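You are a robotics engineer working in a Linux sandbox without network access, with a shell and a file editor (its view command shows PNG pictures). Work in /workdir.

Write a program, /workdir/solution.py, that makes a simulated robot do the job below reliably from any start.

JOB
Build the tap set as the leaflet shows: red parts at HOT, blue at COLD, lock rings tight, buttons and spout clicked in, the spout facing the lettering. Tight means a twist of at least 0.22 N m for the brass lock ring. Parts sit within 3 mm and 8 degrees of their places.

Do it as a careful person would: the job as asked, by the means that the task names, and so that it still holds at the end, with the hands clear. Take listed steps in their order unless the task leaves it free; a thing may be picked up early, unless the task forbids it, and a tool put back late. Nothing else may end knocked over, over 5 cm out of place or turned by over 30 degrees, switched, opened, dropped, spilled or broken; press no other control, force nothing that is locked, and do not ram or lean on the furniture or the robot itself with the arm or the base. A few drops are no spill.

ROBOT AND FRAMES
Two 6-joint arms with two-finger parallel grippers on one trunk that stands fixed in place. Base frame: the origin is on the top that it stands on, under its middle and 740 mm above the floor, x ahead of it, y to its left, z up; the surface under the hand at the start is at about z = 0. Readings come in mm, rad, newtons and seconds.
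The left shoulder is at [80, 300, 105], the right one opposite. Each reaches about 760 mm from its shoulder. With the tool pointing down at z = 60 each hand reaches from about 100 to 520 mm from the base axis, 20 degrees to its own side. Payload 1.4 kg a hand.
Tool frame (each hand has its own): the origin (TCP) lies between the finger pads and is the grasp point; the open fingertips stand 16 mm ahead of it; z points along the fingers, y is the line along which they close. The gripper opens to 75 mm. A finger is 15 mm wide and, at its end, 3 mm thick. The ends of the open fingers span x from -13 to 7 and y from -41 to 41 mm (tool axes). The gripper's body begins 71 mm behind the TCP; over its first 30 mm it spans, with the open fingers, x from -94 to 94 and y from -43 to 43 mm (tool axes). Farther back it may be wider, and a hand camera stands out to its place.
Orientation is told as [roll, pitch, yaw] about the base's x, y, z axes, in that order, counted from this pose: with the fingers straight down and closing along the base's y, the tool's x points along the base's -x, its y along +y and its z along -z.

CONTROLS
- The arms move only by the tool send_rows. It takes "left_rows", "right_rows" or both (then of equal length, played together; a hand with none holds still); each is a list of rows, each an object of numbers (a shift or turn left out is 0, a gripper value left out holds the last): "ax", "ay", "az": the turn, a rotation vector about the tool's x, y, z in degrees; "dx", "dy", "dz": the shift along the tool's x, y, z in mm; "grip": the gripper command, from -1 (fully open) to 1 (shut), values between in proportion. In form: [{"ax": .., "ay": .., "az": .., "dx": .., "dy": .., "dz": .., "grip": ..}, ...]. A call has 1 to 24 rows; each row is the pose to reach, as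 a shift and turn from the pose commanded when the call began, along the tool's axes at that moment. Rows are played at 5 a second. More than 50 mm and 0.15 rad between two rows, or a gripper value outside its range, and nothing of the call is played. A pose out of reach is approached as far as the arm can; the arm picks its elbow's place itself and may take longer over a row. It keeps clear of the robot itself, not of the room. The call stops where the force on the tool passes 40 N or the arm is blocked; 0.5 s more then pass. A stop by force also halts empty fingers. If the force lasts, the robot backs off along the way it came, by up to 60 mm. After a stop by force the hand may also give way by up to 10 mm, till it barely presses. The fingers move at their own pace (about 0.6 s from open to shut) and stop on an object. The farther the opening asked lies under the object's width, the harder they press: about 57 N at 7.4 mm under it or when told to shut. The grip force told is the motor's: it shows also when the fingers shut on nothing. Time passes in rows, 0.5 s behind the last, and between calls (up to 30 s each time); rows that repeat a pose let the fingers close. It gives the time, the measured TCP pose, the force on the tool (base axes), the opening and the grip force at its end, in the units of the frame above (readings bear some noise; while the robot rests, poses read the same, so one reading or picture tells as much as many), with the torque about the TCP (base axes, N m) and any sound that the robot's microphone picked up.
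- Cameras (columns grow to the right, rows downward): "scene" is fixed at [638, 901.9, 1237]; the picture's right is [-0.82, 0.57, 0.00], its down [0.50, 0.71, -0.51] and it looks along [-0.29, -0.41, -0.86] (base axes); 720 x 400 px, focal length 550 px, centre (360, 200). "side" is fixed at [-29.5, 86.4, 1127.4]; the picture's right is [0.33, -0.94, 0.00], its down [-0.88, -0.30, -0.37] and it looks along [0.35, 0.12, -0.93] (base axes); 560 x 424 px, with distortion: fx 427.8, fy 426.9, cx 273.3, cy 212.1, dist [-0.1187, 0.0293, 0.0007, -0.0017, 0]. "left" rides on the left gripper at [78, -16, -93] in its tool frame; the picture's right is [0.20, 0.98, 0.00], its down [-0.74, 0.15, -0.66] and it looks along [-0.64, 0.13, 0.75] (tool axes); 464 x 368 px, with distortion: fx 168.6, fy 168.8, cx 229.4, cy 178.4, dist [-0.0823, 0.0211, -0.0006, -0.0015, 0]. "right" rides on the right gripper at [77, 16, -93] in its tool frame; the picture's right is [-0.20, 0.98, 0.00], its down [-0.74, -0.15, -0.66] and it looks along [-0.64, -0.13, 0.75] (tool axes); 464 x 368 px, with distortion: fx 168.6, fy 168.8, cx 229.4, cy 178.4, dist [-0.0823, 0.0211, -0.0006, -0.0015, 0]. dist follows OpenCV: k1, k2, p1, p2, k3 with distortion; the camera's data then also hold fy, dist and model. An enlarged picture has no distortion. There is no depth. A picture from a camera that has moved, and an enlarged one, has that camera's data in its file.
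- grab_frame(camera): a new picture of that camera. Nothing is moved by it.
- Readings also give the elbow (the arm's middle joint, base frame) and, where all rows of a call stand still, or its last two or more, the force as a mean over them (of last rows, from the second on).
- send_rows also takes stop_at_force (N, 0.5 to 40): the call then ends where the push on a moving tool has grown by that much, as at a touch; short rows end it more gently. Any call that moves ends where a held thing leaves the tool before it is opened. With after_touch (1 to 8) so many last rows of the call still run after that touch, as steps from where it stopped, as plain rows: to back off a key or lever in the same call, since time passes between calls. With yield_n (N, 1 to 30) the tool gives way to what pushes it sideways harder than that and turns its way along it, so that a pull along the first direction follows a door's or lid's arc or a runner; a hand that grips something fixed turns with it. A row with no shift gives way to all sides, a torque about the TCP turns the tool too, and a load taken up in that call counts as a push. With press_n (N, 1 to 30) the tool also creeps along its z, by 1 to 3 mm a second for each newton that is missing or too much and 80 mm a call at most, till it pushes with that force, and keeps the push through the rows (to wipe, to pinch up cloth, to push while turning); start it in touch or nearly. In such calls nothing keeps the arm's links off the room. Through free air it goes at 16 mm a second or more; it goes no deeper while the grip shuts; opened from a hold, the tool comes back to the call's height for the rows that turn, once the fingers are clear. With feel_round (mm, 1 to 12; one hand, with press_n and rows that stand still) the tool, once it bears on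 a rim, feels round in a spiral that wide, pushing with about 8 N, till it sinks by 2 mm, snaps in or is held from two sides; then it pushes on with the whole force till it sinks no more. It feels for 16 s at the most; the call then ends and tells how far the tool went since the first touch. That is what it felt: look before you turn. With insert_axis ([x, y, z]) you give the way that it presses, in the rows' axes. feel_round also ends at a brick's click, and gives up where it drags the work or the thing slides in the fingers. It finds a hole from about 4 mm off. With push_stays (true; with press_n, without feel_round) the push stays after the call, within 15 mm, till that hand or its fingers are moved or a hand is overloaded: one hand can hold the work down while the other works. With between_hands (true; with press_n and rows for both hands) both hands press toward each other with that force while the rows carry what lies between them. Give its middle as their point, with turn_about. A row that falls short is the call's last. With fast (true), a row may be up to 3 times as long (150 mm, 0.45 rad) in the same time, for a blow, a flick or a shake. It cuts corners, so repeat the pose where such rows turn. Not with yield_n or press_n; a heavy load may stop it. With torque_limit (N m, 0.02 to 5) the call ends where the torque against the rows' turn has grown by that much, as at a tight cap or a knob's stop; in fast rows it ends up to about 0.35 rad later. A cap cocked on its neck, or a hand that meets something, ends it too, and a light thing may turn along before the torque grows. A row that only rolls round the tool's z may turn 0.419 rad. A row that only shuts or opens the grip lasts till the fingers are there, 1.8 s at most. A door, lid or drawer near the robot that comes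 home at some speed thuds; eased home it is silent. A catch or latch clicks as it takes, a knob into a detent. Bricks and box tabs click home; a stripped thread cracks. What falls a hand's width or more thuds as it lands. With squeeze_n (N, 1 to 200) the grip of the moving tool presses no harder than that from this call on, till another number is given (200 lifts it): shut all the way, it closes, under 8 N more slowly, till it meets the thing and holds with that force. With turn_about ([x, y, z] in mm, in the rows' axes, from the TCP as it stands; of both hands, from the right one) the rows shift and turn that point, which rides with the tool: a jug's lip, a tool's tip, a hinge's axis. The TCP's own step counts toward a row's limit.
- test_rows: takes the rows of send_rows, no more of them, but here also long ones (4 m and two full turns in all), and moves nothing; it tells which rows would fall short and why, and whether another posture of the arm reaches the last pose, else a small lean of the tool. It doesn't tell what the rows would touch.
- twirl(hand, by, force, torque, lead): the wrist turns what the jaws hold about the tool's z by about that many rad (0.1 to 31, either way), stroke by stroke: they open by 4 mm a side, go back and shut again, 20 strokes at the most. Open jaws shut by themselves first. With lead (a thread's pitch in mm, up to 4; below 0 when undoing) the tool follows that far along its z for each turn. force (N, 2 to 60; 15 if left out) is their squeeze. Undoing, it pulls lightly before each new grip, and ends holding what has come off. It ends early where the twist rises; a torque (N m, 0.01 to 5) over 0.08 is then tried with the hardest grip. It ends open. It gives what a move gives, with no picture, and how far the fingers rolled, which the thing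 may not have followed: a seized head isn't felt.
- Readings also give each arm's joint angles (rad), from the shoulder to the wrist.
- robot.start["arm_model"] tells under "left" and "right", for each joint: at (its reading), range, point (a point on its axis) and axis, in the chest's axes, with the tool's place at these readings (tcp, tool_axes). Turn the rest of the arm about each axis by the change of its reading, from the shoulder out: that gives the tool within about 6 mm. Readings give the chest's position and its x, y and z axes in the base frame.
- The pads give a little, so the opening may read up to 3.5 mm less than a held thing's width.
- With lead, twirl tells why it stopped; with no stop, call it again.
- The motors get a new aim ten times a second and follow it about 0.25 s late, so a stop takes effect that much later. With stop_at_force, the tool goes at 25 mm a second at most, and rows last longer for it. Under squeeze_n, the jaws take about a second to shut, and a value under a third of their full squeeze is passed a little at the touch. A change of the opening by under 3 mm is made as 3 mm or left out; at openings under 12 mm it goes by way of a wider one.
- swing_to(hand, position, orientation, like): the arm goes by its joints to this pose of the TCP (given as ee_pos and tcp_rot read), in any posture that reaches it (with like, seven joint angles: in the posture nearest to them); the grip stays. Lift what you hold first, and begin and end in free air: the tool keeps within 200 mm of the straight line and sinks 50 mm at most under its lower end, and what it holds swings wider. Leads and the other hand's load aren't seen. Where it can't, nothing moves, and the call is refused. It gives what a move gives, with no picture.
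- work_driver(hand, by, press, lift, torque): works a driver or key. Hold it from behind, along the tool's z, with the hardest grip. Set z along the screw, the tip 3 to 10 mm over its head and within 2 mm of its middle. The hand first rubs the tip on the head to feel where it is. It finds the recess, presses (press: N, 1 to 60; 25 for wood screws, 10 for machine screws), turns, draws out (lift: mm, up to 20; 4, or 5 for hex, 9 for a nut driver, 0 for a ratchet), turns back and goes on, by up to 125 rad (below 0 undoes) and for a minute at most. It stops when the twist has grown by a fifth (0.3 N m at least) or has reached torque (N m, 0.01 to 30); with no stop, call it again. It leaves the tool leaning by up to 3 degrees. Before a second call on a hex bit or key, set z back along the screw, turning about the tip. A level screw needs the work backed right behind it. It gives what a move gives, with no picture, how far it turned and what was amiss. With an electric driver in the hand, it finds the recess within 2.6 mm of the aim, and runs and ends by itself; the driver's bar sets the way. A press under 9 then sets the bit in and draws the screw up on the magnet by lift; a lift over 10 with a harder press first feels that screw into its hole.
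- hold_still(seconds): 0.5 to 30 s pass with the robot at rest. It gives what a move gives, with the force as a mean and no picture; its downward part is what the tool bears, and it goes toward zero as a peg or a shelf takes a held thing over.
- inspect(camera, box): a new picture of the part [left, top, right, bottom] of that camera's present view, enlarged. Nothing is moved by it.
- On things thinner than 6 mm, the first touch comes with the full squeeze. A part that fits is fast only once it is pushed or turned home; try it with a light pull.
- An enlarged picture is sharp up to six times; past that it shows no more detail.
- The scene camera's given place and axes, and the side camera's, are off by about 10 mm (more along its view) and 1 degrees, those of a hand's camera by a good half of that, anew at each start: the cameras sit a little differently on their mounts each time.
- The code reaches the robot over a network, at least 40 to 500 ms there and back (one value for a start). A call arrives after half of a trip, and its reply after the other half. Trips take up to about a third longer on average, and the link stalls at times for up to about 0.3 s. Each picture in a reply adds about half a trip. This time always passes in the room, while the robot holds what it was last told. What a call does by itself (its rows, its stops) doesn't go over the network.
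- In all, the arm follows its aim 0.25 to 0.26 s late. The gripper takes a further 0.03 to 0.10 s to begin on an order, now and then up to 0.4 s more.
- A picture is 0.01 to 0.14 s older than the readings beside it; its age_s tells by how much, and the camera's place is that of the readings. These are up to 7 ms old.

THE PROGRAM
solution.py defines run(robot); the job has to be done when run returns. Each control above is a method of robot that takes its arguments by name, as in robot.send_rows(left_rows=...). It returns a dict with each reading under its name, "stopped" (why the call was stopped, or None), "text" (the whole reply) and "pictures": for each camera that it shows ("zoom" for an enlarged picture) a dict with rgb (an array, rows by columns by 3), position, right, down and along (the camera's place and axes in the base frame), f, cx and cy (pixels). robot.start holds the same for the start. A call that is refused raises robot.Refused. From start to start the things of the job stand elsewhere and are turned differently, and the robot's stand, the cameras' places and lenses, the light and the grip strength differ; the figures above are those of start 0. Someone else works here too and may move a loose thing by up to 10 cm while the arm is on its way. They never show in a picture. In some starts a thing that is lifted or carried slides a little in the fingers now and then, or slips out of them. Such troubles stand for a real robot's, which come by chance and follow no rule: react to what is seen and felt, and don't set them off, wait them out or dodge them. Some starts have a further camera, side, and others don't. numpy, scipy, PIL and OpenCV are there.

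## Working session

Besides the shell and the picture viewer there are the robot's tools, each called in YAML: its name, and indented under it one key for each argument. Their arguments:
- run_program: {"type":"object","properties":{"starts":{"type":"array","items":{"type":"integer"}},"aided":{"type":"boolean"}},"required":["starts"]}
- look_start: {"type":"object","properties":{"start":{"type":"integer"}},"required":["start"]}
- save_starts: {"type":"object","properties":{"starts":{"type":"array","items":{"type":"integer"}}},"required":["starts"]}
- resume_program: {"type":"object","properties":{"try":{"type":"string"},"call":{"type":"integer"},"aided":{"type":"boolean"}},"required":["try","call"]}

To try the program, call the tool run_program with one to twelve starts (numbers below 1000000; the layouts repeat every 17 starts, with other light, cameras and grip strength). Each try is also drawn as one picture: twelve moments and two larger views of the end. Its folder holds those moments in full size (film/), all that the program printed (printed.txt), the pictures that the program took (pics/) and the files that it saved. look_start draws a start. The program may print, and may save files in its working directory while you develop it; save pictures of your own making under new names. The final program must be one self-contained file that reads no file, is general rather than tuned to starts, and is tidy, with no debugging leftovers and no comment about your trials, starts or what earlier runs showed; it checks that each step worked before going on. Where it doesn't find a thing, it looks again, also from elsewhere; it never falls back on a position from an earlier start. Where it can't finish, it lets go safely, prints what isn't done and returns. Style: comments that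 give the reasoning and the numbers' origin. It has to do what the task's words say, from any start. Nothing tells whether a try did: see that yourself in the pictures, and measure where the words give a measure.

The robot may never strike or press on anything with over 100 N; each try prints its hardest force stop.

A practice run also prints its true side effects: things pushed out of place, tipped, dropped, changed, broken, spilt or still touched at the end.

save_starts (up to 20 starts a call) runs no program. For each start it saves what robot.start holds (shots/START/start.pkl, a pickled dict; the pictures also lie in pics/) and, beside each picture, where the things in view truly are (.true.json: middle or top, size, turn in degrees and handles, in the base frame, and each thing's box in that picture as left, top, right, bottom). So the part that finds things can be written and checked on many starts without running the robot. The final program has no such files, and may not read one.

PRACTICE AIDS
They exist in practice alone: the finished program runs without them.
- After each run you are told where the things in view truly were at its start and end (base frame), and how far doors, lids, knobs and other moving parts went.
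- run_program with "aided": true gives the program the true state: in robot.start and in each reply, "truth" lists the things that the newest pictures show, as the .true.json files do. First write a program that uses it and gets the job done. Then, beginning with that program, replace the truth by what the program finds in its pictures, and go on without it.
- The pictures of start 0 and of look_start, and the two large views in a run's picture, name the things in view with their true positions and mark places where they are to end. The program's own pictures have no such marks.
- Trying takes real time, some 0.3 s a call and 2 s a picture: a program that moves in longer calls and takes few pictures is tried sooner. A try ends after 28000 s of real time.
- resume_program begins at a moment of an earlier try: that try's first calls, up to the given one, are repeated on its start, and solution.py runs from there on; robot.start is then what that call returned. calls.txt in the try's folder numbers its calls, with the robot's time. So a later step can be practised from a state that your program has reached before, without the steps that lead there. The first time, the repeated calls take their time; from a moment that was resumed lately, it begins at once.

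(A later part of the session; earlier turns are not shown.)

```bash
cd /workdir && cat src/h_find.py src/i_work.py
```

```text
# ----------------------------------------------------------------------------------------------
# Finding things
# ----------------------------------------------------------------------------------------------

COUNTS = {BLOCK: 1, SPOUT: 1, RED_VALVE: 1, BLUE_VALVE: 1, RING: 2, BELL: 2, HANDLE: 2, RED_BUTTON: 1, BLUE_BUTTON: 1, COLLAR: 1}


class Finder(Bench):

    def travel(self, arm, goal):
        """Take the hand, with its load, to a pose; the other arm gets out of the way first."""
        other = self.other(arm)
        if norm(gap(other.pose, self.parked(other))[:3]) > 30:
            self.route(other, self.parked(other))
        self.route(arm, goal)

    def route(self, arm, goal):
        points = hand_cloud(round(arm.opening))[::3]
        if arm.load:
            points = np.vstack([points, carry(arm.held, cloud(arm.load.shape, arm.load.shape.radius / 4))])
        arm.sag *= 0.5 ** (norm(gap(arm.pose, goal)[:3]) / 150)      # the sag differs from place to place
        arm.follow(plan_route(arm, goal, self.heights(arm), points), 3)

    # -- the beginning

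    def begin(self):
        """Raise the hands, find the deck and the leaflet, and calibrate both arms on the deck."""
        calibration = Calibration(self.arms)
        for arm in self.arms:
            arm.follow(line(arm.pose, shift(z=45) @ arm.pose @ turn('y', -10)), 0)
            for facing, lean in ((0, 30), (-20, 45), (-40, 20)):      # dark things behind the fingers can hide them
                arm.follow(arm.joint_way(arm.pose, arm.around(facing, 230, 230, lean)), 3)
                if calibration.see_fingers(arm):
                    break
            else:
                raise Trouble('the %s camera does not show its fingers' % arm.name)
        self.find_deck(calibration)
        self.main = min(self.arms, key=lambda arm: norm(arm.base - calibration.deck[:3, 3]))
        main, helper = self.main, self.other(self.main)
        # These poses spread the joints over the range in which the work is done; the hand stays over the deck.
        for x, y, z, lean, spin, aside in ((-70, 0, 170, 25, 0, 0), (-40, -80, 125, 15, 35, 0), (-50, 80, 125, 15, -35, 10),
                                           (-90, 0, 115, 0, 0, -12), (-20, 0, 150, 30, -30, -15), (-20, 60, 140, 25, 40, 15),
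                                           (-60, -60, 110, 8, -20, 15), (-10, 0, 110, 15, 0, 0)):
            point = carry(calibration.deck, [x, y, z])
            self.see_deck(calibration, main, tool_at(point, heading(point - main.base) + spin, lean) @ turn('x', aside))
        self.see_leaflet()
        for arm in (main, helper):
            for _ in range(5):
                self.see_deck(calibration, arm, self.new_posture(calibration, arm))
        self.log('deck', self.deck[:3, 3], heading(self.deck[:3, 0]), *(arm.errors for arm in self.arms))

    def new_posture(self, calibration, arm):
        """A pose that shows the deck well, with the joints as unlike those of the earlier sightings as may be."""
        poses, seen = self.lookouts(arm, carry(self.deck, grid((45, 45), (130, 65), (0, 1)) + 3 * UP))
        earlier = arm.joints(np.array([arm.first] + [read for owner, read, *_ in calibration.sightings if owner is arm]))
        novelty = norm((arm.joints(poses)[:, None] - earlier) * [1.5, 1, 1, 1, 1, 0.4], axis=-1).min(axis=1)
        return poses[np.argmax(novelty * np.minimum(seen.mean(axis=1), 0.6) ** 2)]

    def find_deck(self, calibration):
        for (facing, reach, z, lean), arm in itertools.product(((0, 230, 230, 30), (-25, 230, 230, 30), (0, 180, 180, 12), (-45, 200, 200, 20)), self.arms):
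            arm.follow(arm.joint_way(arm.pose, arm.around(facing, reach, z, lean)), 3)
            view = arm.look()
            # Before the calibration, the camera's place is known to some 10 mm and 3 degrees.
            fits = [Fit(DECK, guess, [view], [10, 10, 10, 3, 3, 3], (5, 4, 3, 2, 1, 0.5, 0.3)) for guess in deck_guesses(view)]
            fits = [fit for fit in fits if fit.quality > 0.6 and fit.pose[0, 0] > 0]      # the lettering is on the near side
            arm.follow(arm.joint_way(arm.pose, self.parked(arm)), 0)
            if fits:
                calibration.add(view, max(fits, key=lambda fit: fit.quality))
                self.deck = calibration.deck
                return
        raise Trouble('the deck is not found')

    def see_deck(self, calibration, arm, pose):
        """Add a sighting of the deck from this pose, each half of it in a picture of its own."""
        if arm.room(pose) < 3:
            return
        self.travel(arm, pose)
        points = cloud(DECK, 10.0)
        halves = [carry(self.deck, points[side * points[:, 1] > -10]) for side in (1, -1)]
        views = [arm.zoom(box_round(arm.lens(), half)) for half in halves if arm.lens().inside(arm.lens().project(half)).any()]
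        if views:
            # An arm's first sighting may be off by 4 degrees of its wrist, so it begins with a search.
            guess = self.deck
            if not any(sighting[0] is arm for sighting in calibration.sightings):
                offsets = grid((48, 3), (48, 3), (0, 1)) @ views[0].pose[:3, :3].T
                guess = shift(*offsets[sum(edge_scores(DECK, guess, offsets, view, 4.0, view.own()) for view in views).argmax()]) @ guess
            fit = Fit(DECK, guess, views, [5, 5, 5, 2, 2, 2], (4, 2, 1, 0.5, 0.3, 0.2))
            self.note('deck', Thing(Kind('deck', DECK, 0), self.deck), views[0], fit)
            if fit.quality > GOOD_FIT:
                calibration.add(views[0], fit)
                self.deck = calibration.deck
                self.hot_side += sum(lettering(view, fit.pose) for view in views)

    def see_leaflet(self):
        arm, covers = self.main, []
        for turned in (20, -20, 0, 40, -40):
            facing = heading(self.deck[:3, 3] - arm.base) * arm.side + turned
            arm.follow(arm.joint_way(arm.pose, arm.around(facing, 250, 220, 25)), 3)
            covers.append(self.cover(arm.look()))
            if len(covers) > 1:
                pose, contrast = find_leaflet(covers, self.deck)
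                self.log('leaflet', pose[:3, 3], heading(pose[:3, 0]), contrast)
                if contrast > 0.15:
                    break
        self.things.append(Thing(LEAFLET, pose))

    # -- the search

    def cover(self, view, without=None):
        return Cover(view, self.standing(without) + view.own()[:1] + [limb for arm in self.arms for limb in arm.limbs(arm.pose)])

    def missing(self):
        return [kind for kind, count in COUNTS.items() if sum(thing.kind is kind for thing in self.things) < count]

    def within_reach(self, points):
        """The part of the table that is searched: round the main arm, and up to the other arm's foot."""
        near = [norm(points[..., :2] - arm.base[:2], axis=-1) < 660 for arm in self.arms]
        return (near[0] | near[1]) & (points[..., 0] > -45) & (points[..., 1] * self.main.side > -345) & (points[..., 1] * self.main.side < 790)

    def search(self, looks, near=None):
        """Look round till nothing is missing, each time from where most is seen of what is least known.
        A thing that was lost is first looked for near its last place, and also on the deck and the block."""
        spots = grid((700, 30), (900, 30), (0, 1))
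        spots = spots[self.within_reach(spots)]
        spots = np.vstack([spots + 8 * UP, spots + 120 * UP])
        wanted = (spots[:, 2] < 50) * (1.0 if near is None else 0.02 + closeness(spots, near, 90))
        for _ in range(looks):
            if not self.missing():
                return
            choices = [(arm, *self.lookouts(arm, spots)) for arm in self.arms]
            gains = [seen @ wanted * (1.0 if arm is self.main else 0.7) for arm, _, seen in choices]
            k = int(gains[1].max() > gains[0].max())
            arm, poses, seen = choices[k]
            self.travel(arm, poses[gains[k].argmax()])
            wanted *= 1 - 0.8 * seen[gains[k].argmax()]
            for place in self.scan(arm, [0.0] if near is None else [0.0, DECK_HEIGHT, BLOCK.shape.high[2]]):
                wanted += 0.3 * closeness(spots, place, 45)

    def lookouts(self, arm, spots):
        """Many safe poses for looking, and for each how well it shows each spot, from 0 to 1."""
        heights = self.heights(arm)
        # The helping arm is not swung outward, where the table ends. Unseen things may stand 140 mm high.
        poses = arm.around(*RANDOM.uniform([-70, 130, 150, 5, -110], [110 if arm is self.main else 5, 420, 300, 45, 110], (1000, 5)).T)
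        poses = poses[arm.room(poses) > 6]
        hands = carry(poses, hand_cloud(75)[::3])
        poses = poses[np.min(hands[..., 2] - np.maximum(heights.at(hands, 24) + 25, 155), axis=1) > 0]
        cameras = poses @ arm.mount
        x, y, z = np.moveaxis(carry(inv(cameras), spots), -1, 0)
        far = np.sqrt(x * x + y * y + z * z)
        seen = (np.abs(x) < 1.1 * z) & (y < -0.03 * z) & (y > -0.85 * z)      # the half of the picture that is free of the fingers
        seen = seen * np.clip((620 - far) / 250, 0, 1) * np.clip((cameras[:, 2, 3:] / far - 0.42) / 0.3, 0, 1)
        return poses, seen * heights.shows(cameras[:, :3, 3], spots)

    def scan(self, arm, levels):
        """Look closely at all that is neither known nor bare in this arm's view of the surfaces at these
        levels. Returns the places of coloured patches that remain unexplained."""
        view, riddles = arm.look(), []
        self.note('scan', view, None, None)
        if BLOCK in self.missing():
            self.see_block(arm, view)
        for holder in [thing for thing in self.things if thing.kind is BLOCK]:
            self.see_spout(arm, view, spouts_in(holder.pose), HOLE_FLOOR, 0.4)
        for level in levels:
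            ground, bare = self.bare(view, level)
            odd = oddities(view, bare) * bare if bare.sum() > 100 else np.zeros(1)
            for _ in range(20):
                strength = cv2.GaussianBlur(odd, (0, 0), 3.0)
                if strength.max() < 0.2 or not self.missing():
                    break
                at = np.unravel_index(strength.argmax(), strength.shape)
                if self.identify(arm, view, unit(ground[at] - view.eye), level):
                    odd *= self.bare(view, level)[1]
                elif np.abs(tones(view)[at][0]) > 0.3:
                    riddles.append(ground[at])
                odd *= norm(ground - ground[at], axis=-1) > 28
        return riddles

    def bare(self, view, level):
        """Each pixel's place at this level, and whether nothing but a surface there is expected in it."""
        pixels = np.moveaxis(np.indices(view.size[::-1])[::-1], 0, -1).astype(float)
        ground = view.at_height(pixels, level)
        steep = (norm(ground - view.eye, axis=-1) < 2.3 * (view.eye[2] - level)) & (pixels[..., 1] < view.centre[1] + 25)
        flat = np.abs(Heights(self.standing()).at(ground, 2) - level) < 3
        return ground, steep & flat & self.within_reach(ground) & self.cover(view).shows(ground, pixels)

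    def see_block(self, arm, wide):
        places, widths = blobs(wide, coloured(wide, WOOD) & self.bare(wide, 0.0)[1], 20.0)
        if len(widths) and widths.max() > 70:
            place = places[widths.argmax()]
            view = arm.zoom(box_round(wide, place + grid((115, 115), (115, 115), (0, 1)), 0))
            self.accept(view, [(BLOCK, find_resting(BLOCK, BLOCK.rests[0], view, unit(place - view.eye), 0.0, self.near(place), 42.0))], 0.0)

    def see_spout(self, arm, wide, poses, level, spread=1.0):
        if SPOUT not in self.missing():
            return False
        heights = Heights(self.standing())
        poses, score = find_spout(self.cover(wide), heights, poses, spread)
        self.log('spout score', score)
        if score < 0.4 or not wide.inside(wide.project(carry(poses[0], SPOUT.shape.middle))):
            return False
        view = zoom_on(arm, SPOUT.shape, poses[0], 15)
        return self.accept(view, [(SPOUT, refit_spout(self.cover(view), heights, poses[0], self.near(poses[0, :3, 3])))], level)

    def near(self, place, without=None):
        return [(shape, pose) for shape, pose in self.standing(without) if norm(carry(pose, shape.middle) - place) < shape.radius + 150]

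    def identify(self, arm, wide, ray, level):
        """Find out which of the missing things lies on this ray, if any."""
        place = wide.on_ray(ray, level + 15)
        view, others = arm.zoom(box_round(wide, place + grid((45, 45), (45, 45), (30, 30)), 0)), self.near(place)
        self.note('seed', view, (ray, level, [k.name for k in self.missing()]), None)
        close = np.zeros(view.size[::-1], np.uint8)
        cv2.circle(close, view.project(place).astype(int), int(42 * view.scale(place)), 1, -1)
        shown = {m for m in (RED, BLUE, BRASS, GOLD, CHROME) if np.sum(coloured(view, m) * close) > 15 * view.scale(place) ** 2}
        kinds = [kind for kind in self.missing() if kind is not SPOUT and shown >= set(kind.shape.materials)]
        return (self.accept(view, [(kind, find_resting(kind, kind.rests[0], view, ray, level, others)) for kind in kinds], level)
                or self.see_spout(arm, wide, spouts_on(wide, ray), 0.0)
                or self.accept(view, [(kind, find_resting(kind, rest, view, ray, level, others)) for kind in kinds for rest in kind.rests[1:]], level))

    def accept(self, view, fits, level):
        """Add the best of these (kind, fit) to the known things, if both its edges and its colours are right.
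        It has to fit better if much of it is hidden, or if it is large, as more chance edges lie about it then."""
        for kind, fit in sorted(fits, key=lambda pair: -pair[1].quality):
            share, colours = appearance(view, kind.shape, fit.pose, self.near(fit.pose[:3, 3]) + view.own())
            self.note('try', Thing(kind, fit.pose), view, fit, colours, share)
            if fit.quality > GOOD_FIT + 0.13 * (kind in (SPOUT, BLOCK) or share < 0.7) and colours > 0.3 and share > 0.4:
                self.things.append(Thing(kind, kind.seen_resting(fit.pose, view.eye, level)))
                self.log('FOUND', kind.name, self.things[-1].middle)
                return True
        return False

    def loose(self, kind, seat):
        """The part of this kind to be fitted next: the one nearest to its seat."""
        for looks in (0, 12):
            self.search(looks)
            found = [thing for thing in self.things if thing.kind is kind and not thing.fitted]
            if found:
                return min(found, key=lambda thing: norm(thing.middle - seat[:3, 3]))
        raise Trouble('no loose %s is found' % kind.name)

    def note(self, *values): pass

    def log(self, *values): pass


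def closeness(spots, place, reach):
    return np.exp(-0.5 * (norm(spots[:, :2] - place[:2], axis=1) / reach) ** 2)


def oddities(view, bare):
    """From 0 to 1, how much each pixel differs from the bare surface round it. Chrome shows by its
    highlights only, and shadows, which are darker but keep their tint, do not count."""
    levels = tones(view) - np.median(tones(view)[bare], axis=0)
    levels[~bare] = 0
    around = cv2.medianBlur(np.clip(levels[..., 2] * 80 + 128, 0, 255).astype(np.uint8), 51) / 80 - 1.6
    odd = np.maximum(np.hypot(levels[..., 0], 1.5 * levels[..., 1]) - 0.15, levels[..., 2] - around - 0.12)
    return np.clip(odd / 0.2, 0, 1).astype(np.float32)
# ----------------------------------------------------------------------------------------------
# Taking parts and setting them down
# ----------------------------------------------------------------------------------------------

FULL_GRIP = 200


class Picker(Finder):

    def pinpoint(self, arm, thing, span=14):
        """A thing's pose as this arm's camera sees it from close by. Moves are aimed at this pose, so the
        calibration's remaining errors drop out."""
        view, others = zoom_on(arm, thing.shape, thing.pose, span), self.near(thing.middle, thing)
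        about = shift(*thing.middle)
        upright = abs(thing.pose[2, 2]) > 0.99
        yaws = {0: [0], 90: np.arange(-40, 45, 10)}.get(thing.kind.period if upright else 360, [-8, -4, 0, 4, 8])
        guesses = about @ turn('z', yaws) @ inv(about) @ thing.pose
        tilt = 1.0 if upright and thing.kind is not SPOUT else 3.0
        fit = best_fit(thing.shape, guesses, grid((span, 1), (span, 1), (0, 1)), view, [3, 3, 3, tilt, tilt, 5], others=others)
        if thing.kind is SPOUT and fit.quality < 0.65:      # it may lean at any angle
            second = refit_spout(self.cover(view, thing), Heights(self.standing(thing)), thing.pose, others)
            fit = max(fit, Fit(SPOUT.shape, second.pose, [view], [3] * 6, others=others), key=lambda fit: fit.quality)
        self.note('seen', thing, view, fit)
        if fit.quality < GOOD_FIT:
            raise Trouble('the %s is not where it was' % thing.kind.name)
        return fit.pose

    def look_in_hand(self, arm):
        """Measure how the part sits in the fingers: it may have slid along the pads or turned between them."""
        thing = arm.load
        if not holds(arm):
            raise Trouble('the %s is not in the fingers' % thing.kind.name)
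        view = zoom_on(arm, thing.shape, arm.pose @ arm.held, 8)
        pinch = shift(z=TIP / 2)
        to_part = lever(inv(pinch) @ arm.held)
        slack = inv(to_part @ np.diag([3, 0.7, 3, 1.5, 5, 3]) ** 2 @ to_part.T)
        for pitches, span in (([0], 3), (np.arange(-30, 31, 5), 12)):
            guesses = view.hand @ pinch @ turn('y', pitches) @ inv(pinch) @ arm.held
            fit = best_fit(thing.shape, guesses, grid((span, 1), (0, 1), (span, 1)) @ view.hand[:3, :3].T, view, slack)
            if fit.quality > GOOD_FIT + 0.08:
                break
        if fit.quality < GOOD_FIT + 0.08 and thing.kind is SPOUT:      # its round tube may also roll between the pads
            second = refit_spout(self.cover(view), Heights([]), view.hand @ arm.held, view.own())
            fit = max(fit, Fit(SPOUT.shape, second.pose, [view], [3] * 6), key=lambda fit: fit.quality)
        self.note('held', thing, view, fit)
        if fit.quality < GOOD_FIT:
            raise Trouble('the %s is not seen in the fingers' % thing.kind.name)
        arm.held = inv(view.hand) @ fit.pose

    def go_over(self, arm, thing, number):
        """Bring the open fingers to a grip's doorstep. The grip counts as failed till it is made."""
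        grip, width = (values[number] for values in thing.kind.grips[:2])
        self.busy = arm, thing
        self.failed_grips.append((arm, thing.pose @ grip))
        self.log('grip', arm.name, thing.kind.name, thing.middle, 'lean', angle((thing.pose @ grip)[:3, 2], -UP))
        arm.set_grip(opening_for(width))
        self.travel(arm, backed(arm, thing.pose @ grip, HOVER))

    def close_on(self, arm, thing, seen, number):
        """From close by, go to a grip on a thing at the pose where it was seen, and shut the fingers."""
        grip, width = (values[number] for values in thing.kind.grips[:2])
        goal = seen @ grip
        arm.settle(backed(arm, goal, HOVER - 10), 1.5, 2)
        arm.reach(goal)
        if norm(gap(goal, arm.pose)[:3]) > 4:
            raise Trouble('the fingers met something on their way to the %s' % thing.kind.name)
        arm.held = inv(arm.pose) @ seen
        arm.held[1, 3] = inv(grip)[1, 3]      # the fingers draw it to their middle
        arm.set_grip(0, squeeze_n=FULL_GRIP)
        if not width - 4 < arm.opening < width + 2.5:      # the pads give by up to 3.5 mm
            raise Trouble('the fingers shut to %.0f mm on the %s' % (arm.opening, thing.kind.name))
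        arm.load = thing
        self.failed_grips.pop()

    def take(self, arm, thing, number):
        """Take a part and lift it. False if it turns out to lie so differently that the grip needs thinking over."""
        grip, before = thing.kind.grips[0][number], thing.pose
        self.go_over(arm, thing, number)
        seen = self.pinpoint(arm, thing)
        thing.move_to(seen)
        change = gap(before @ grip, thing.pose @ grip)
        if norm(change[:3]) > 9 or norm(change[3:]) > 7:
            self.failed_grips.pop()
            return False
        self.close_on(arm, thing, seen, number)
        self.lift(arm)
        self.look_in_hand(arm)
        return True

    def lift(self, arm):
        """Raise the part in the fingers. One that reaches under the deck is first slid out; one on a seat or in
        the block, which no short slide frees, rises straight till it is free."""
        heights, points = self.heights(arm), carry(arm.pose @ arm.held, cloud(arm.load.shape, arm.load.shape.radius / 15))
        buried = -heights.clearance(np.eye(4), points, 2)
        if buried > 12:
            slides = shift(*grid((24, 3), (24, 3), (0, 1)).T) @ shift(z=2)
            free = (heights.clearance(slides, points, 6) > -8) & (heights.clearance(slides @ arm.pose, hand_cloud(round(arm.opening)), 2) > -3)
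            free &= arm.room(slides @ arm.pose) > 2
            if free.any():
                arm.glide(line(arm.pose, min(slides[free], key=norm) @ arm.pose, 4.0))
            elif buried > LIFT - 8:
                arm.glide(line(arm.pose, shift(z=buried + 8 - LIFT) @ arm.pose, 7.0))
        arm.glide(line(arm.pose, raised(arm, arm.pose), 7.0))

    def let_go(self, arm, back=25.0):
        """Open the fingers with no strain left in the arm, and draw them back."""
        arm.glide([arm.pose])
        if arm.load:
            arm.load.pose, arm.load = arm.pose @ arm.held, None
        arm.set_grip(opening_for(arm.opening))
        arm.glide(line(arm.pose, backed(arm, arm.pose, back), 9.0))

    def set_down(self, arm, pose, look=True):
        """Set the part in the fingers on the table. The table is felt for, since its height is known to 4 mm only."""
        thing = arm.load
        self.travel(arm, shift(z=LIFT) @ pose @ inv(arm.held))
        if look:
            self.look_in_hand(arm)
            arm.reach(shift(z=8) @ pose @ inv(arm.held), 2.0)
        self.lower(arm, pose, -8.0, 3.0)
        self.let_go(arm, HOVER)
        thing.pose = thing.kind.grounded(thing.pose)

    def lower(self, arm, frame, bottom, stride=6.0):
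        """Lower the part in the fingers over the frame, a stride at a time, which presses with some 4 N at
        most. Returns its height over the frame when it has reached the bottom or stopped sinking."""
        height = height_over(frame, arm)
        while height > bottom + 0.7:
            before = height
            arm.glide(shift(z=np.linspace(height, max(height - stride, bottom), 3)[1:]) @ frame @ inv(arm.held), push=[0, 1.5])
            height = height_over(frame, arm)
            if before - height < 0.8:
                break
        return height

    def fetch(self, kind, y):
        """Get a part of this kind into the main hand with a grip that can fit it. A part that lies too far,
        on its side or hemmed in is first moved, by either hand, to where it lies better."""
        for _ in range(8):
            thing = self.loose(kind, self.deck @ shift(y=y))
            cost, number = self.direct_grip(thing, y)
            # An easy grip costs some 40. A move has its own risks, so it has to save a good deal.
            detour, arm, other_number, pose = self.better_place(thing) if cost > 90 else (np.inf,) * 4
            self.log('costs', cost, detour)
            if detour + 60 < cost:
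                self.log('move to', pose[:3, 3], angle(pose[:3, 2], UP))
                if self.take(arm, thing, other_number):
                    self.set_down(arm, pose)
            elif number is None:
                raise Trouble('neither hand can take the %s where it lies' % kind.name)
            elif self.take(self.main, thing, number):
                return thing
        raise Trouble('no grip on the %s lets it be fitted' % kind.name)


def holds(arm):
    return arm.opening > arm.load.kind.grips[1].min() - 4


def height_over(frame, arm):
    return (arm.pose @ arm.held)[2, 3] - frame[2, 3]
```

```bash
cd /workdir && cat src/j_fit.py dev/full.py dev/devlog.py dev/build.py dev/feas.py dev/ld.py dev/lg.sh dev/ed.py
```

```text
# ----------------------------------------------------------------------------------------------
# Fitting
# ----------------------------------------------------------------------------------------------

TIGHT, RING_TIGHT = 0.22, 4.5      # N m, as the job asks; mm of a tight ring over the deck


class Fitter(Picker):

    def look_at_seat(self, y):
        """A seat's frame as the main arm's camera sees it, from the deck and what is fitted there."""
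        arm, seat = self.main, self.deck @ shift(y=y)
        here = [thing for thing in self.things if thing.fitted and abs(gap(seat, thing.pose)[1]) < 50]
        shape = sum((thing.shape.moved(inv(seat) @ thing.pose) for thing in here), DECK.moved(shift(y=-y)))
        view = arm.zoom(box_round(arm.lens(), carry(seat, [*grid((58, 58), (45, 45), (0, 1)), (0, 0, 68)]), 2))
        others = [(thing.shape, arm.pose @ arm.held if thing is arm.load else thing.pose) for thing in self.things if thing not in here]
        fit = Fit(shape, seat, [view], [2, 2, 1.5, 0.4, 0.4, 0.4], (2.5, 1.5, 0.8, 0.4, 0.2), others)
        self.note('seat', Thing(Kind('seat', shape, 0), seat), view, fit)
        if fit.quality < GOOD_FIT:
            raise Trouble('the seat is not seen clearly')
        return fit.pose

    def insert(self, y):
        """Bring the part in the main hand onto its seat. Returns the frame of the seat, turned as the part is."""
        arm, kind = self.main, self.main.load.kind
        for _ in range(4):
            costs = self.seat_costs(kind, y, inv(arm.held)[None], opening_for(arm.opening), self.heights(arm))[0]
            if not np.isfinite(costs.min()):
                raise Trouble('the %s sits too badly in the fingers to be fitted' % kind.name)
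            turned = kind.turns[costs.argmin()]
            over = self.deck @ shift(y=y, z=kind.over) @ turned @ inv(arm.held)
            if norm(gap(arm.pose, over)[:3]) > 15:
                self.travel(arm, over)
            arm.settle(over, 1.5, 2)
            self.look_in_hand(arm)
            frame = self.look_at_seat(y) @ turned
            arm.reach(shift(z=kind.over - 4) @ frame @ inv(arm.held), 0.6)
            for radius in (1.5, 2.5, 3.5, None):
                height = self.lower(arm, frame, kind.home - 2)
                self.log('low', gap(frame, arm.pose @ arm.held))
                if height < kind.home + kind.proud:
                    return frame
                if radius:
                    self.wiggle(frame, height, radius)
            arm.glide(line(arm.pose, shift(z=kind.over - height) @ arm.pose, 7.0))
        raise Trouble('the %s does not go onto its seat' % kind.name)

    def wiggle(self, frame, height, radius):
        """Rub the part round on what it has caught on, with a light push, so that a chamfer leads it in."""
        arm, k = self.main, np.arange(1, 21)
        swell = np.minimum(np.minimum(k, 20 - k) / 4, 1)
        rounds = shift(radius * swell * np.cos(k * np.pi / 4), radius * swell * np.sin(k * np.pi / 4), height - 1)
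        twists = turn('z', (arm.load.kind is HANDLE) * 2.5 * radius * swell * np.sin(k * np.pi / 3))
        arm.glide(frame @ rounds @ twists @ inv(arm.held), push=3.0)

    def press(self, frame, forces):
        """Push the part in the fingers straight down its seat, harder and harder till it clicks, and let go."""
        arm, tool = self.main, self.main.pose
        for force in forces:
            if 'snap' in self.link.sounds:
                break
            arm.glide([tool] * 2, push=[force - 2, force], point=frame[:3, 3])
            self.log('press', force, self.link.readings[arm.name + '_ft_force'], gap(frame, arm.pose @ arm.held))
        self.let_go(arm, HOVER)
        if 'snap' not in self.link.sounds:
            raise Trouble('no click is heard')

    def look_on_seat(self, kind, y, heights, yaws):
        """The fit of a part that may sit on this seat at one of these heights and turns, and its pose in the
        seat's frame. It is held to the seat's axis, which makes its height and turn the more exact."""
        arm, frame = self.main, self.look_at_seat(y)
        guesses = frame @ shift(z=heights[0]) @ turn('z', yaws)
        corners = carry(guesses, kind.shape.middle + grid((1, 1), (1, 1), (1, 1)) * (kind.shape.high - kind.shape.low) / 2).reshape(-1, 3)
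        view = arm.zoom(box_round(arm.lens(), np.vstack([corners - 4 * UP, corners + (np.ptp(heights) + 4) * UP]), 6))
        others = [(DECK, self.deck)] + [(thing.shape, thing.pose) for thing in self.things if thing.fitted]
        tilt = 0.5 if kind is SPOUT else 1.5
        fit = best_fit(kind.shape, guesses, np.outer(np.subtract(heights, heights[0]), UP), view, [0.3, 0.3, 2, tilt, tilt, 5], others=others)
        self.note('on', Thing(kind, guesses[0]), view, fit)
        if fit.quality < GOOD_FIT or appearance(view, kind.shape, fit.pose, others + view.own())[1] < 0.3:
            raise Trouble('the %s is not seen on its seat' % kind.name)
        return frame, inv(frame) @ fit.pose

    def confirm(self, thing, y, home):
        """Check that a part that has been let go sits at its place. The limits are those of the job, less
        about the error of the measurement."""
        kind, seat = thing.kind, self.deck @ shift(y=y)
        _, place = self.look_on_seat(kind, y, home + np.arange(-2, 8), heading((inv(seat) @ thing.pose)[:3, 0]) + np.array([0, -5, 5]))
        thing.pose = seat @ place
        homes = shift(z=home) @ (kind.turns if kind is not SPOUT else np.eye(4)[None])
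        errors = gap(homes, place)
        best = norm(errors[:, 3:], axis=1).argmin()
        self.log('confirm', errors[best])
        if norm(errors[best, :2]) > 2.5 or errors[best, 2] > 2.2 or norm(errors[best, 3:5 + bool(kind.period)]) > 5:
            raise Trouble('the %s does not sit at its place' % kind.name)
        thing.pose, thing.fitted = seat @ homes[best], True

    def seated(self, kind, y):
        """The part of this kind that an earlier attempt has left well down on this seat, if there is one."""
        for thing in self.things:
            place = gap(self.deck @ shift(y=y), thing.pose)
            if thing.kind is kind and norm(place[:2]) < 4 and place[2] < kind.home + kind.proud and thing.pose[2, 2] > 0.99:
                return thing if kind not in BUTTONS or 'snap' in self.link.sounds else None

    def fit(self, kind, y):
        thing = self.seated(kind, y)
        if not thing:
            thing, self.link.sounds = self.fetch(kind, y), ''
            frame = self.insert(y)
            if kind in BUTTONS:
                self.press(frame, (6, 10, 14, 19, 25))
            else:
                self.let_go(self.main, HOVER if kind is SPOUT else 25)
        self.busy = self.main, thing
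        if kind is RING:
            self.tighten(thing, y)
        if kind is SPOUT:
            self.turn_home(thing)
        self.confirm(thing, y, RING_TIGHT if kind is RING else kind.home)

    def tighten(self, ring, y):
        """Screw a ring down in strokes about its own axis, then draw it tight by the wrist's torque."""
        arm, seat = self.main, self.deck @ shift(y=y)
        facings = heading(seat[:3, 3] - arm.base) + np.arange(64, -65, -8)      # clockwise from above
        tools = tool_at(np.tile(carry(seat, [0, 0, RING.home + 2 + TIP]), (len(facings), 1)), facings)
        free = np.isfinite(self.pose_costs(arm, tools, 50, self.heights(arm, ring)))
        stroke = max(np.split(np.arange(len(tools)), np.flatnonzero(np.diff(free)) + 1), key=lambda run: free[run].sum())
        if free[stroke].sum() < 4:
            raise Trouble('there is no room to turn the lock ring')
        arm.set_grip(50)
        self.travel(arm, shift(z=HOVER) @ tools[stroke[len(stroke) // 2]])
        seen = self.look_at_seat(y)
        arm.reach(shift(z=20) @ seen @ inv(seat) @ tools[stroke[len(stroke) // 2]], 1.5)
        tools, seat, turned = shift(*seen[:3, 3] - seat[:3, 3]) @ tools[stroke], seen, 0.0
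        arm.reach(tools[len(tools) // 2], 1.5)
        for _ in range(int(6 * 360 / (8 * len(tools) - 8))):      # the thread has a little over three turns
            sunk = shift(z=-min(turned / 360 * 1.5, RING.home - RING_TIGHT))      # its pitch is 1.5 mm
            about = shift(*seat[:3, 3])
            back = wrap(heading(-tools[0, :3, 0]) - heading(-arm.pose[:3, 0]))
            arm.follow(about @ turn('z', np.linspace(-back, 0, int(abs(back) / 8) + 2)[1:]) @ inv(about) @ sunk @ tools[0], 0)
            arm.reach(sunk @ tools[0], 1.5)
            arm.set_grip(0, squeeze_n=22)      # with this squeeze the pads slip before the thread is strained
            try:
                arm.glide(sunk @ tools[1:], push=2.0, torque_limit=0.2)
                turned += 8 * len(tools) - 8
                self.log('stroke', turned, self.link.readings[arm.name + '_torque'], arm.opening)
            except Stopped:
                self.log('stroke stopped', turned, self.link.readings[arm.name + '_torque'])
                arm.set_grip(50)
                arm.reach(sunk @ tools[len(tools) // 3], 1.0)
                if self.draw_tight(sunk @ tools[len(tools) // 3]):
                    return arm.reach(shift(z=25) @ arm.pose, 2.0)
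            arm.set_grip(50)
        raise Trouble('the lock ring does not get tight')

    def draw_tight(self, tool):
        """With the full grip, turn on by small steps till the twist is twice what is asked for, which leaves
        room for the wrist's friction of up to 0.1 N m in the reading."""
        arm, tight = self.main, False
        arm.set_grip(0, squeeze_n=FULL_GRIP)
        for degrees in np.arange(2, 31, 2):
            arm.glide([tool @ turn('z', degrees)])
            twist = self.link.readings[arm.name + '_torque'][2]
            self.log('tight', degrees, twist)
            tight = twist > 2 * TIGHT
            if tight:
                break
        arm.glide([arm.pose])
        arm.set_grip(50)
        return tight

    def turn_home(self, spout):
        """Take the spout, which stands in its seat facing any way, from above, turn it to the lettering in as
        many grips as that takes, and push it home right over its spigot."""
        arm, (grips, widths, _) = self.main, SPOUT.grips
        for _ in range(4):
            yaw = heading((inv(self.deck) @ spout.pose)[:3, 0])
            spout.pose = self.deck @ shift(z=spout.pose[2, 3] - DECK_HEIGHT) @ turn('z', yaw)
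            numbers, costs = (values[:150] for values in self.best_grips(arm, spout, 0.8 * norm(grips[:, :2, 3], axis=1)))
            if not len(numbers):
                raise Trouble('the spout cannot be taken on its seat')
            turns = np.linspace(0, -yaw, int(abs(yaw) / 6) + 2)
            tools = (spout.pose @ turn('z', turns) @ grips[numbers, None]).reshape(-1, 4, 4)
            ways = self.pose_costs(arm, tools, opening_for(widths[0]), self.heights(arm, spout), (0, HOVER)).reshape(len(numbers), -1)
            steps = np.cumprod(np.isfinite(ways), axis=1).sum(axis=1)
            best = np.argmin(costs + 100 * (len(turns) - steps))
            self.log('turn spout', yaw, steps[best], len(turns), grips[numbers[best], :3, 3])
            self.go_over(arm, spout, numbers[best])
            frame, place = self.look_on_seat(SPOUT, 0.0, SPOUT.home + np.arange(-2, SPOUT.proud), yaw + np.arange(-12, 13, 3))
            seen = heading(place[:3, 0])
            self.close_on(arm, spout, frame @ shift(z=place[2, 3]) @ turn('z', seen), numbers[best])
            # The seat holds the spout's axis, so the hand is turned about that axis from where it is.
            done = steps[best] == len(turns)
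            turns = np.linspace(0, -seen, len(turns)) if done else turns[:steps[best]]
            arm.glide(frame @ turn('z', turns) @ inv(frame) @ arm.pose)
            if done:
                return self.press(frame, (8, 13, 18, 23, 28, 33))
            self.let_go(arm, HOVER)
        raise Trouble('the spout cannot be turned to the lettering')

    # -- the job

    def recover(self, y):
        """After a mishap: get the hand free and empty, and find the part that it was dealing with again."""
        for arm in self.arms:
            arm.anchor()
        if not self.busy:
            return
        arm, thing = self.busy
        if arm.load and holds(arm):
            self.lift(arm)
            self.set_down(arm, self.resting_place(arm, thing, inv(arm.held)[None], np.zeros(1))[2], look=False)
        else:
            self.let_go(arm, HOVER)
        if not self.found_on_seat(thing, y):
            self.things.remove(thing)
            self.busy = None
            self.search(8, thing.middle)

    def found_on_seat(self, thing, y):
        """Look, from a new side, whether a part that was last near its seat is on it."""
        kind, seat, last = thing.kind, self.deck @ shift(y=y), thing.pose
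        if norm(gap(seat, last)[:2]) > 25:
            return False
        yaw = heading((inv(seat) @ last)[:3, 0])
        thing.pose = seat @ shift(z=kind.home) @ turn('z', yaw)
        try:
            for number in self.best_grips(self.main, thing)[0][:1]:
                self.go_over(self.main, thing, number)
            yaws = yaw + (np.arange(-45, 45, 6) if kind.period else np.zeros(1))
            thing.pose = seat @ self.look_on_seat(kind, y, np.arange(kind.home - 5, kind.over - 6), yaws)[1]
            return True
        except Trouble:
            thing.pose = last
            return False

    def attempt(self, kind, y):
        self.busy, self.link.sounds = None, ''
        for again in range(8):
            try:
                if again:
                    self.recover(y)
                self.log('STEP', kind.name, y)
                return self.fit(kind, y)
            except Trouble as trouble:
                print('%s: %s' % (kind.name, trouble))
                self.log('TROUBLE', trouble)
        raise Trouble('the %s is not fitted' % kind.name)

    def build(self):
        self.begin()
        self.search(14)
        if not self.hot_side:
            raise Trouble('the lettering is not seen')
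        hot = SEAT_PITCH * np.sign(self.hot_side)
        self.log('hot', self.hot_side)
        self.note('map', None, None, None)
        pairs = [(RED_VALVE, BLUE_VALVE), (RING, RING), (BELL, BELL), (HANDLE, HANDLE), BUTTONS]
        for kind, y in [step for pair in pairs for step in zip(pair, (hot, -hot))] + [(COLLAR, 0.0), (SPOUT, 0.0)]:
            self.attempt(kind, y)
        self.travel(self.main, self.parked(self.main))
import sys; sys.path.insert(0,'/workdir/dev')
from devlog import *
class J(Dev,Fitter): pass
@guarded
def run(robot):
    j=J(robot); j.build()
    j.log('END',time.process_time()); print('DONE')
import sys,pickle,time,traceback,copy; sys.path.insert(0,'/workdir/dev')
import draw
from tap import *
KIND={'red valve':RED_VALVE,'blue valve':BLUE_VALVE,'silver bell cover':BELL,'gold cross handle':HANDLE,'gold spout collar':COLLAR,'brass lock ring':RING,'red button':RED_BUTTON,'blue button':BLUE_BUTTON,'silver spout':SPOUT,'valve block':BLOCK,'tap set leaflet':LEAFLET}
LOG=open('log.txt','w',buffering=1)
def fmt(v): return np.array2string(np.array(v,float),precision=2,suppress_small=True,max_line_width=300) if isinstance(v,np.ndarray) or isinstance(v,list) and v and not isinstance(v[0],str) else '%.2f'%v if isinstance(v,(float,np.floating)) else str(v)
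def pack(v): return dict(rgb=v.rgb,f=v.focal[0],fy=v.focal[1],cx=v.centre[0],cy=v.centre[1],dist=v.dist,position=v.pose[:3,3],right=v.pose[:3,0],down=v.pose[:3,1],along=v.pose[:3,2],hand=v.hand,opening=v.opening,arm=v.arm.name)
class Dev:
    n=0
    def log(s,*v): print('%4.0f'%s.link.readings['clock'],*map(fmt,v),file=LOG)
    def note(s,tag,thing,view,fit,*more):
        if tag=='map': return pickle.dump((s.deck,[(t.kind.name,t.pose) for t in s.things],[a.errors for a in s.arms]),open('found.pkl','wb'))
        Dev.n+=1; D=dict(tag=tag,deck=s.deck,things=[(t.kind.name,t.pose) for t in s.things])
        if fit is None:
            D.update(view=pack(thing),more=view if tag=='seed' else view and view[:1]); s.log('#%d'%Dev.n,tag,thing.arm.name,thing.eye.round(),'cpu %.0f'%time.process_time())
        else:
            ref=view.hand@view.arm.held if tag=='held' else thing.pose
            s.log('#%d'%Dev.n,tag,thing.kind.name,fit.quality,*more,fit.pose[:3,3].round() if tag=='try' else gap(ref,fit.pose),*([(inv(view.hand)@fit.pose)[:3,3]] if tag=='held' else []))
            D.update(view=pack(view),name=thing.kind.name,pose=fit.pose,guess=ref,q=fit.quality,more=more)
            cv2.imwrite(f'{Dev.n:03d}_{tag}.jpg',draw.overlay(view,[(thing.shape,fit.pose)],k=1)[::-1,::-1])
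        pickle.dump(D,open(f'{Dev.n:03d}.pkl','wb'))
SEEN={}; ARMS=[]
_init=Arm.__init__
def init(self,*a): _init(self,*a); ARMS.append(self)
Arm.__init__=init
_call=Link.call
def call(self,control,**kw):
    r=_call(self,control,**kw)
    for t in (r.get('truth') or []):
        L=SEEN.setdefault(t['name'],[]); c=np.array(t['centre']); two=t['name'] in ('silver bell cover','gold cross handle','brass lock ring')
        o=min(L,key=lambda o:norm(o[0]-c),default=None)
        if o is None or two and norm(o[0]-c)>30: L.append([c,t['yaw'],t['tilt'],self.readings['clock']]); continue
        if (norm(o[0]-c)>1.8 or abs(t['tilt']-o[2])>3) and not any(a.load and KIND[t['name']] is a.load.kind for a in ARMS) and c[2]<58+80*('leaflet' in t['name'] or 'spout' in t['name']):
            print('%4.0f'%self.readings['clock'],'MOVED',t['name'],o[0],'->',c,'yaw',o[1],t['yaw'],'tilt',t['tilt'],'since %.0f'%o[3],file=LOG)
        o[:]=c,t['yaw'],t['tilt'],self.readings['clock']
    if control not in ('inspect','grab_frame'):
        odd={k:v for k,v in r.items() if (not k.startswith(('left','right','chest','clock','text','pictures','truth','stopped in')) or 'reach' in k) and v is not None}
        if odd: print('%4.0f'%r.get('clock',0),'>>',control,str(odd)[:400],file=LOG)
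    return r
Link.call=call
MOV=open('moves.txt','w',buffering=1)
_play=Arm.play
def play(self,goals,rest=0,**o):
    want=goals[-1]
    try: _play(self,goals,rest,**o)
    finally:
        R=self.link.readings
        print('%4.0f'%R['clock'],self.name[0],sys._getframe(2).f_code.co_name,sys._getframe(3).f_code.co_name,len(goals),'at',fmt(self.pose[:3,3].round(1)),'q',fmt(self.joints(self.read).round()),'cmd-read',fmt(self.joints(want)-self.joints(self.read)),'F',fmt(R[self.name+'_ft_force']),file=MOV)
Arm.play=play
def guarded(f):
    def g(robot):
        try: f(robot)
        except BaseException: traceback.print_exc(file=LOG); print('CRASH')
    return g

class Proxy:
    def __init__(s,robot,n): s.r=robot; s.start=pickle.load(open(f'/workdir/shots/{n}/start.pkl','rb'))
    def __getattr__(s,k): return getattr(s.r,k)
BY={k.name:k for k in KIND.values()}
def resumed(J,robot,run,number,held=None):
    """A job object as it stood at picture 'number' of an earlier run (held: number of the last 'held' picture)."""
    j=J(Proxy(robot,int(run.split('start')[1])))
    D=pickle.load(open(f'/workdir/runs/{run}/{number:03d}.pkl','rb')); F=pickle.load(open(f'/workdir/runs/{run}/found.pkl','rb'))
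    j.link.readings.update(robot.start); j.deck=D['deck']; j.main=j.arms[int(j.deck[1,3]<0)]; j.hot_side=1
    for a,e in zip(j.arms,F[2]): a.set_errors(e); a.anchor()
    j.things=[Thing(BY[n],p) for n,p in D['things']]
    for t in j.things:
        g=gap(j.deck,t.pose); t.fitted=abs(g[0])<0.01 and min(abs(g[1]-y) for y in (-100,0,100))<0.01 and t.kind is not SPOUT
    if held:
        H=pickle.load(open(f'/workdir/runs/{run}/{held:03d}.pkl','rb')); a=j.arms[H['view']['arm']=='right']
        a.load=[t for t in j.things if t.kind.name==H['name'] and not t.fitted][0]; a.held=inv(H['view']['hand'])@H['pose']
    return j
def tr(j,name='silver spout'):
    r=j.link.call('grab_frame',camera='scene')
    return [(t['centre'],t['yaw'],t['tilt']) for t in r['truth'] if t['name']==name]
import glob
open('/workdir/dev/tap.py','w').write('\n\n'.join(open(f).read() for f in sorted(glob.glob('/workdir/src/*.py'))))
import sys,pickle,glob,time; sys.path.insert(0,'/workdir/dev'); sys.path.insert(0,'/workdir')
from ld import *
from tru import truth
N={'red valve':RED_VALVE,'blue valve':BLUE_VALVE,'silver bell cover':BELL,'gold cross handle':HANDLE,'gold spout collar':COLLAR,'brass lock ring':RING,'red button':RED_BUTTON,'blue button':BLUE_BUTTON,'silver spout':SPOUT,'valve block':BLOCK,'tap set leaflet':LEAFLET}
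class R:
    def __init__(s,n): s.start=pickle.load(open(f'/workdir/shots/{n}/start.pkl','rb'))
if __name__=='__main__': Arm.allows=lambda *a:True
def layout(n,noise=0,seed=0):
    fs=[f for f in sorted(glob.glob('/workdir/runs/*/found.pkl')) if int(f.split('start')[-1].split('/')[0])%17==n]
    if not fs: return None
    deck,F=pickle.load(open(fs[-1],'rb'))[:2]
    j=Fitter(R(n)); j.deck=shift(round(deck[0,3]/50+.2)*50-10.5,round(deck[1,3]/100)*100,DECK_HEIGHT) if 0 else deck; j.main=j.arms[int(deck[1,3]<0)]
    r=np.random.default_rng(seed)
    for t in truth(n):
        k=N[t['name']]
        if k in (SPOUT,LEAFLET,BLOCK):
            p=[p for m,p in F if m==k.name]
            if not p: print('no',k.name); continue
            p=p[0]; p=shift(*(t['centre']-carry(p,k.shape.middle))*[1,1,k is SPOUT])@p if k is not LEAFLET else p
        else: p=shift(*t['centre'][:2])@turn('z',t['yaw'])
        j.things.append(Thing(k,shift(*r.normal(size=2)*noise)@p))
    return j
def gc(j,a,t,g):
    n,c=j.best_grips(a,t); return c[n==g][0]
STEPS=[(RED_VALVE,100),(BLUE_VALVE,-100)]+[(k,y) for k in (RING,BELL,HANDLE) for y in (100,-100)]+[(RED_BUTTON,100),(BLUE_BUTTON,-100),(COLLAR,0),(SPOUT,0)]
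if __name__=='__main__':
  for n in map(int,sys.argv[2:]):
    j=layout(n%17,float(sys.argv[1]),n)
    if j is None: continue
    out=[]; t0=time.time()
    for k,y in STEPS:
        c=[t for t in j.things if t.kind is k and not t.fitted]
        if not c: continue
        t=min(c,key=lambda t:norm(t.middle-(j.deck@shift(y=y))[:3,3])); txt=k.name[:8]+':'
        for it in range(4):
            g=j.direct_grip(t,y)
            if g is not None: txt+=' %.0f(%.0f)'%(gc(j,j.main,t,g),angle((t.pose@k.grips[0][g])[:3,2],-UP)); break
            try: arm,g,p=j.better_place(t)
            except Trouble: txt+=' STUCK%s'%t.middle.round(); break
            txt+=' %s%.0f>'%('m' if arm is j.main else 'h',gc(j,arm,t,g)); t.pose=p
        t.pose,t.fitted=j.deck@shift(y=y,z=k.home if k is not RING else 4.5),True; out.append(txt)
    print(n,j.deck[:2,3].round(),'|'.join(out),'%.0fs'%(time.time()-t0),flush=True)
import sys,pickle,glob; sys.path.insert(0,'/workdir/dev'); sys.path.insert(0,'/workdir')
from draw import *
def load(f):
    tag,name,pose,q,rgb,focal,centre,cam,hand,op=pickle.load(open(f,'rb'))
    v=View(dict(rgb=rgb,f=focal[0],fy=focal[1],cx=centre[0],cy=centre[1],position=cam[:3,3],right=cam[:3,0],down=cam[:3,1],along=cam[:3,2])); v.hand,v.opening=hand,op
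    return tag,name,pose,q,v
K={k.name:k for k in (RED_VALVE,BLUE_VALVE,RING,BELL,HANDLE,RED_BUTTON,BLUE_BUTTON,COLLAR,SPOUT,BLOCK)}
K['leaflet']=LEAFLET
def load2(f):
    D=pickle.load(open(f,'rb')); v=View(D['view']); v.hand,v.opening=D['view']['hand'],D['view']['opening']
    D['standing']=[(POLE,np.eye(4)),(FOOT,shift(60,300)),(FOOT,shift(60,-300))]+[(K[n].shape,p) for n,p in D['things']]+[(DECK,D['deck'])]
    return D,v
class R0:
    def __init__(s,n): s.start=pickle.load(open(f'/workdir/shots/{n%17}/start.pkl','rb'))
def job(run,number):
    j=Fitter(R0(int(run.split('start')[1]))); D,v=load2(f'/workdir/runs/{run}/{number:03d}.pkl'); F=pickle.load(open(f'/workdir/runs/{run}/found.pkl','rb'))
    j.deck=D['deck']; j.main=j.arms[int(j.deck[1,3]<0)]
    for a,e in zip(j.arms,F[2]): a.set_errors(e)
    j.things=[Thing(K[n],p) for n,p in D['things']]
    for t in j.things:
        g=gap(j.deck,t.pose); t.fitted=abs(g[0])<0.01 and min(abs(g[1]-y) for y in (-100,0,100))<0.01
    return j,D,v
Arm.allows=lambda *a:True
#!/bin/bash
# lg.sh run [starts]: short account of each try
r=$1; shift
for d in $(ls -d /workdir/runs/${r}_start* | sort -t t -k3 -n); do s=${d##*start}; [ -n "$1" ] && [[ ! " $* " =~ " $s " ]] && continue
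echo "== $s"; grep -E "TROUBLE|MOVED|>> |Error|END|move to|turn spout" $d/log.txt | grep -v -E "torque grew|'heard': 'snap'" | cut -c1-220 | head -${N:-14}; done
def sub(f,a,b,n=1):
    f='/workdir/src/'+f; s=open(f).read(); assert s.count(a)>=1,(f,a); open(f,'w').write(s.replace(a,b) if n==0 else s.replace(a,b,n))
def between(f,a,b,new):
    f='/workdir/src/'+f; s=open(f).read(); i=s.index(a); j=s.index(b,i) if b else len(s); open(f,'w').write(s[:i]+new+s[j:])
```

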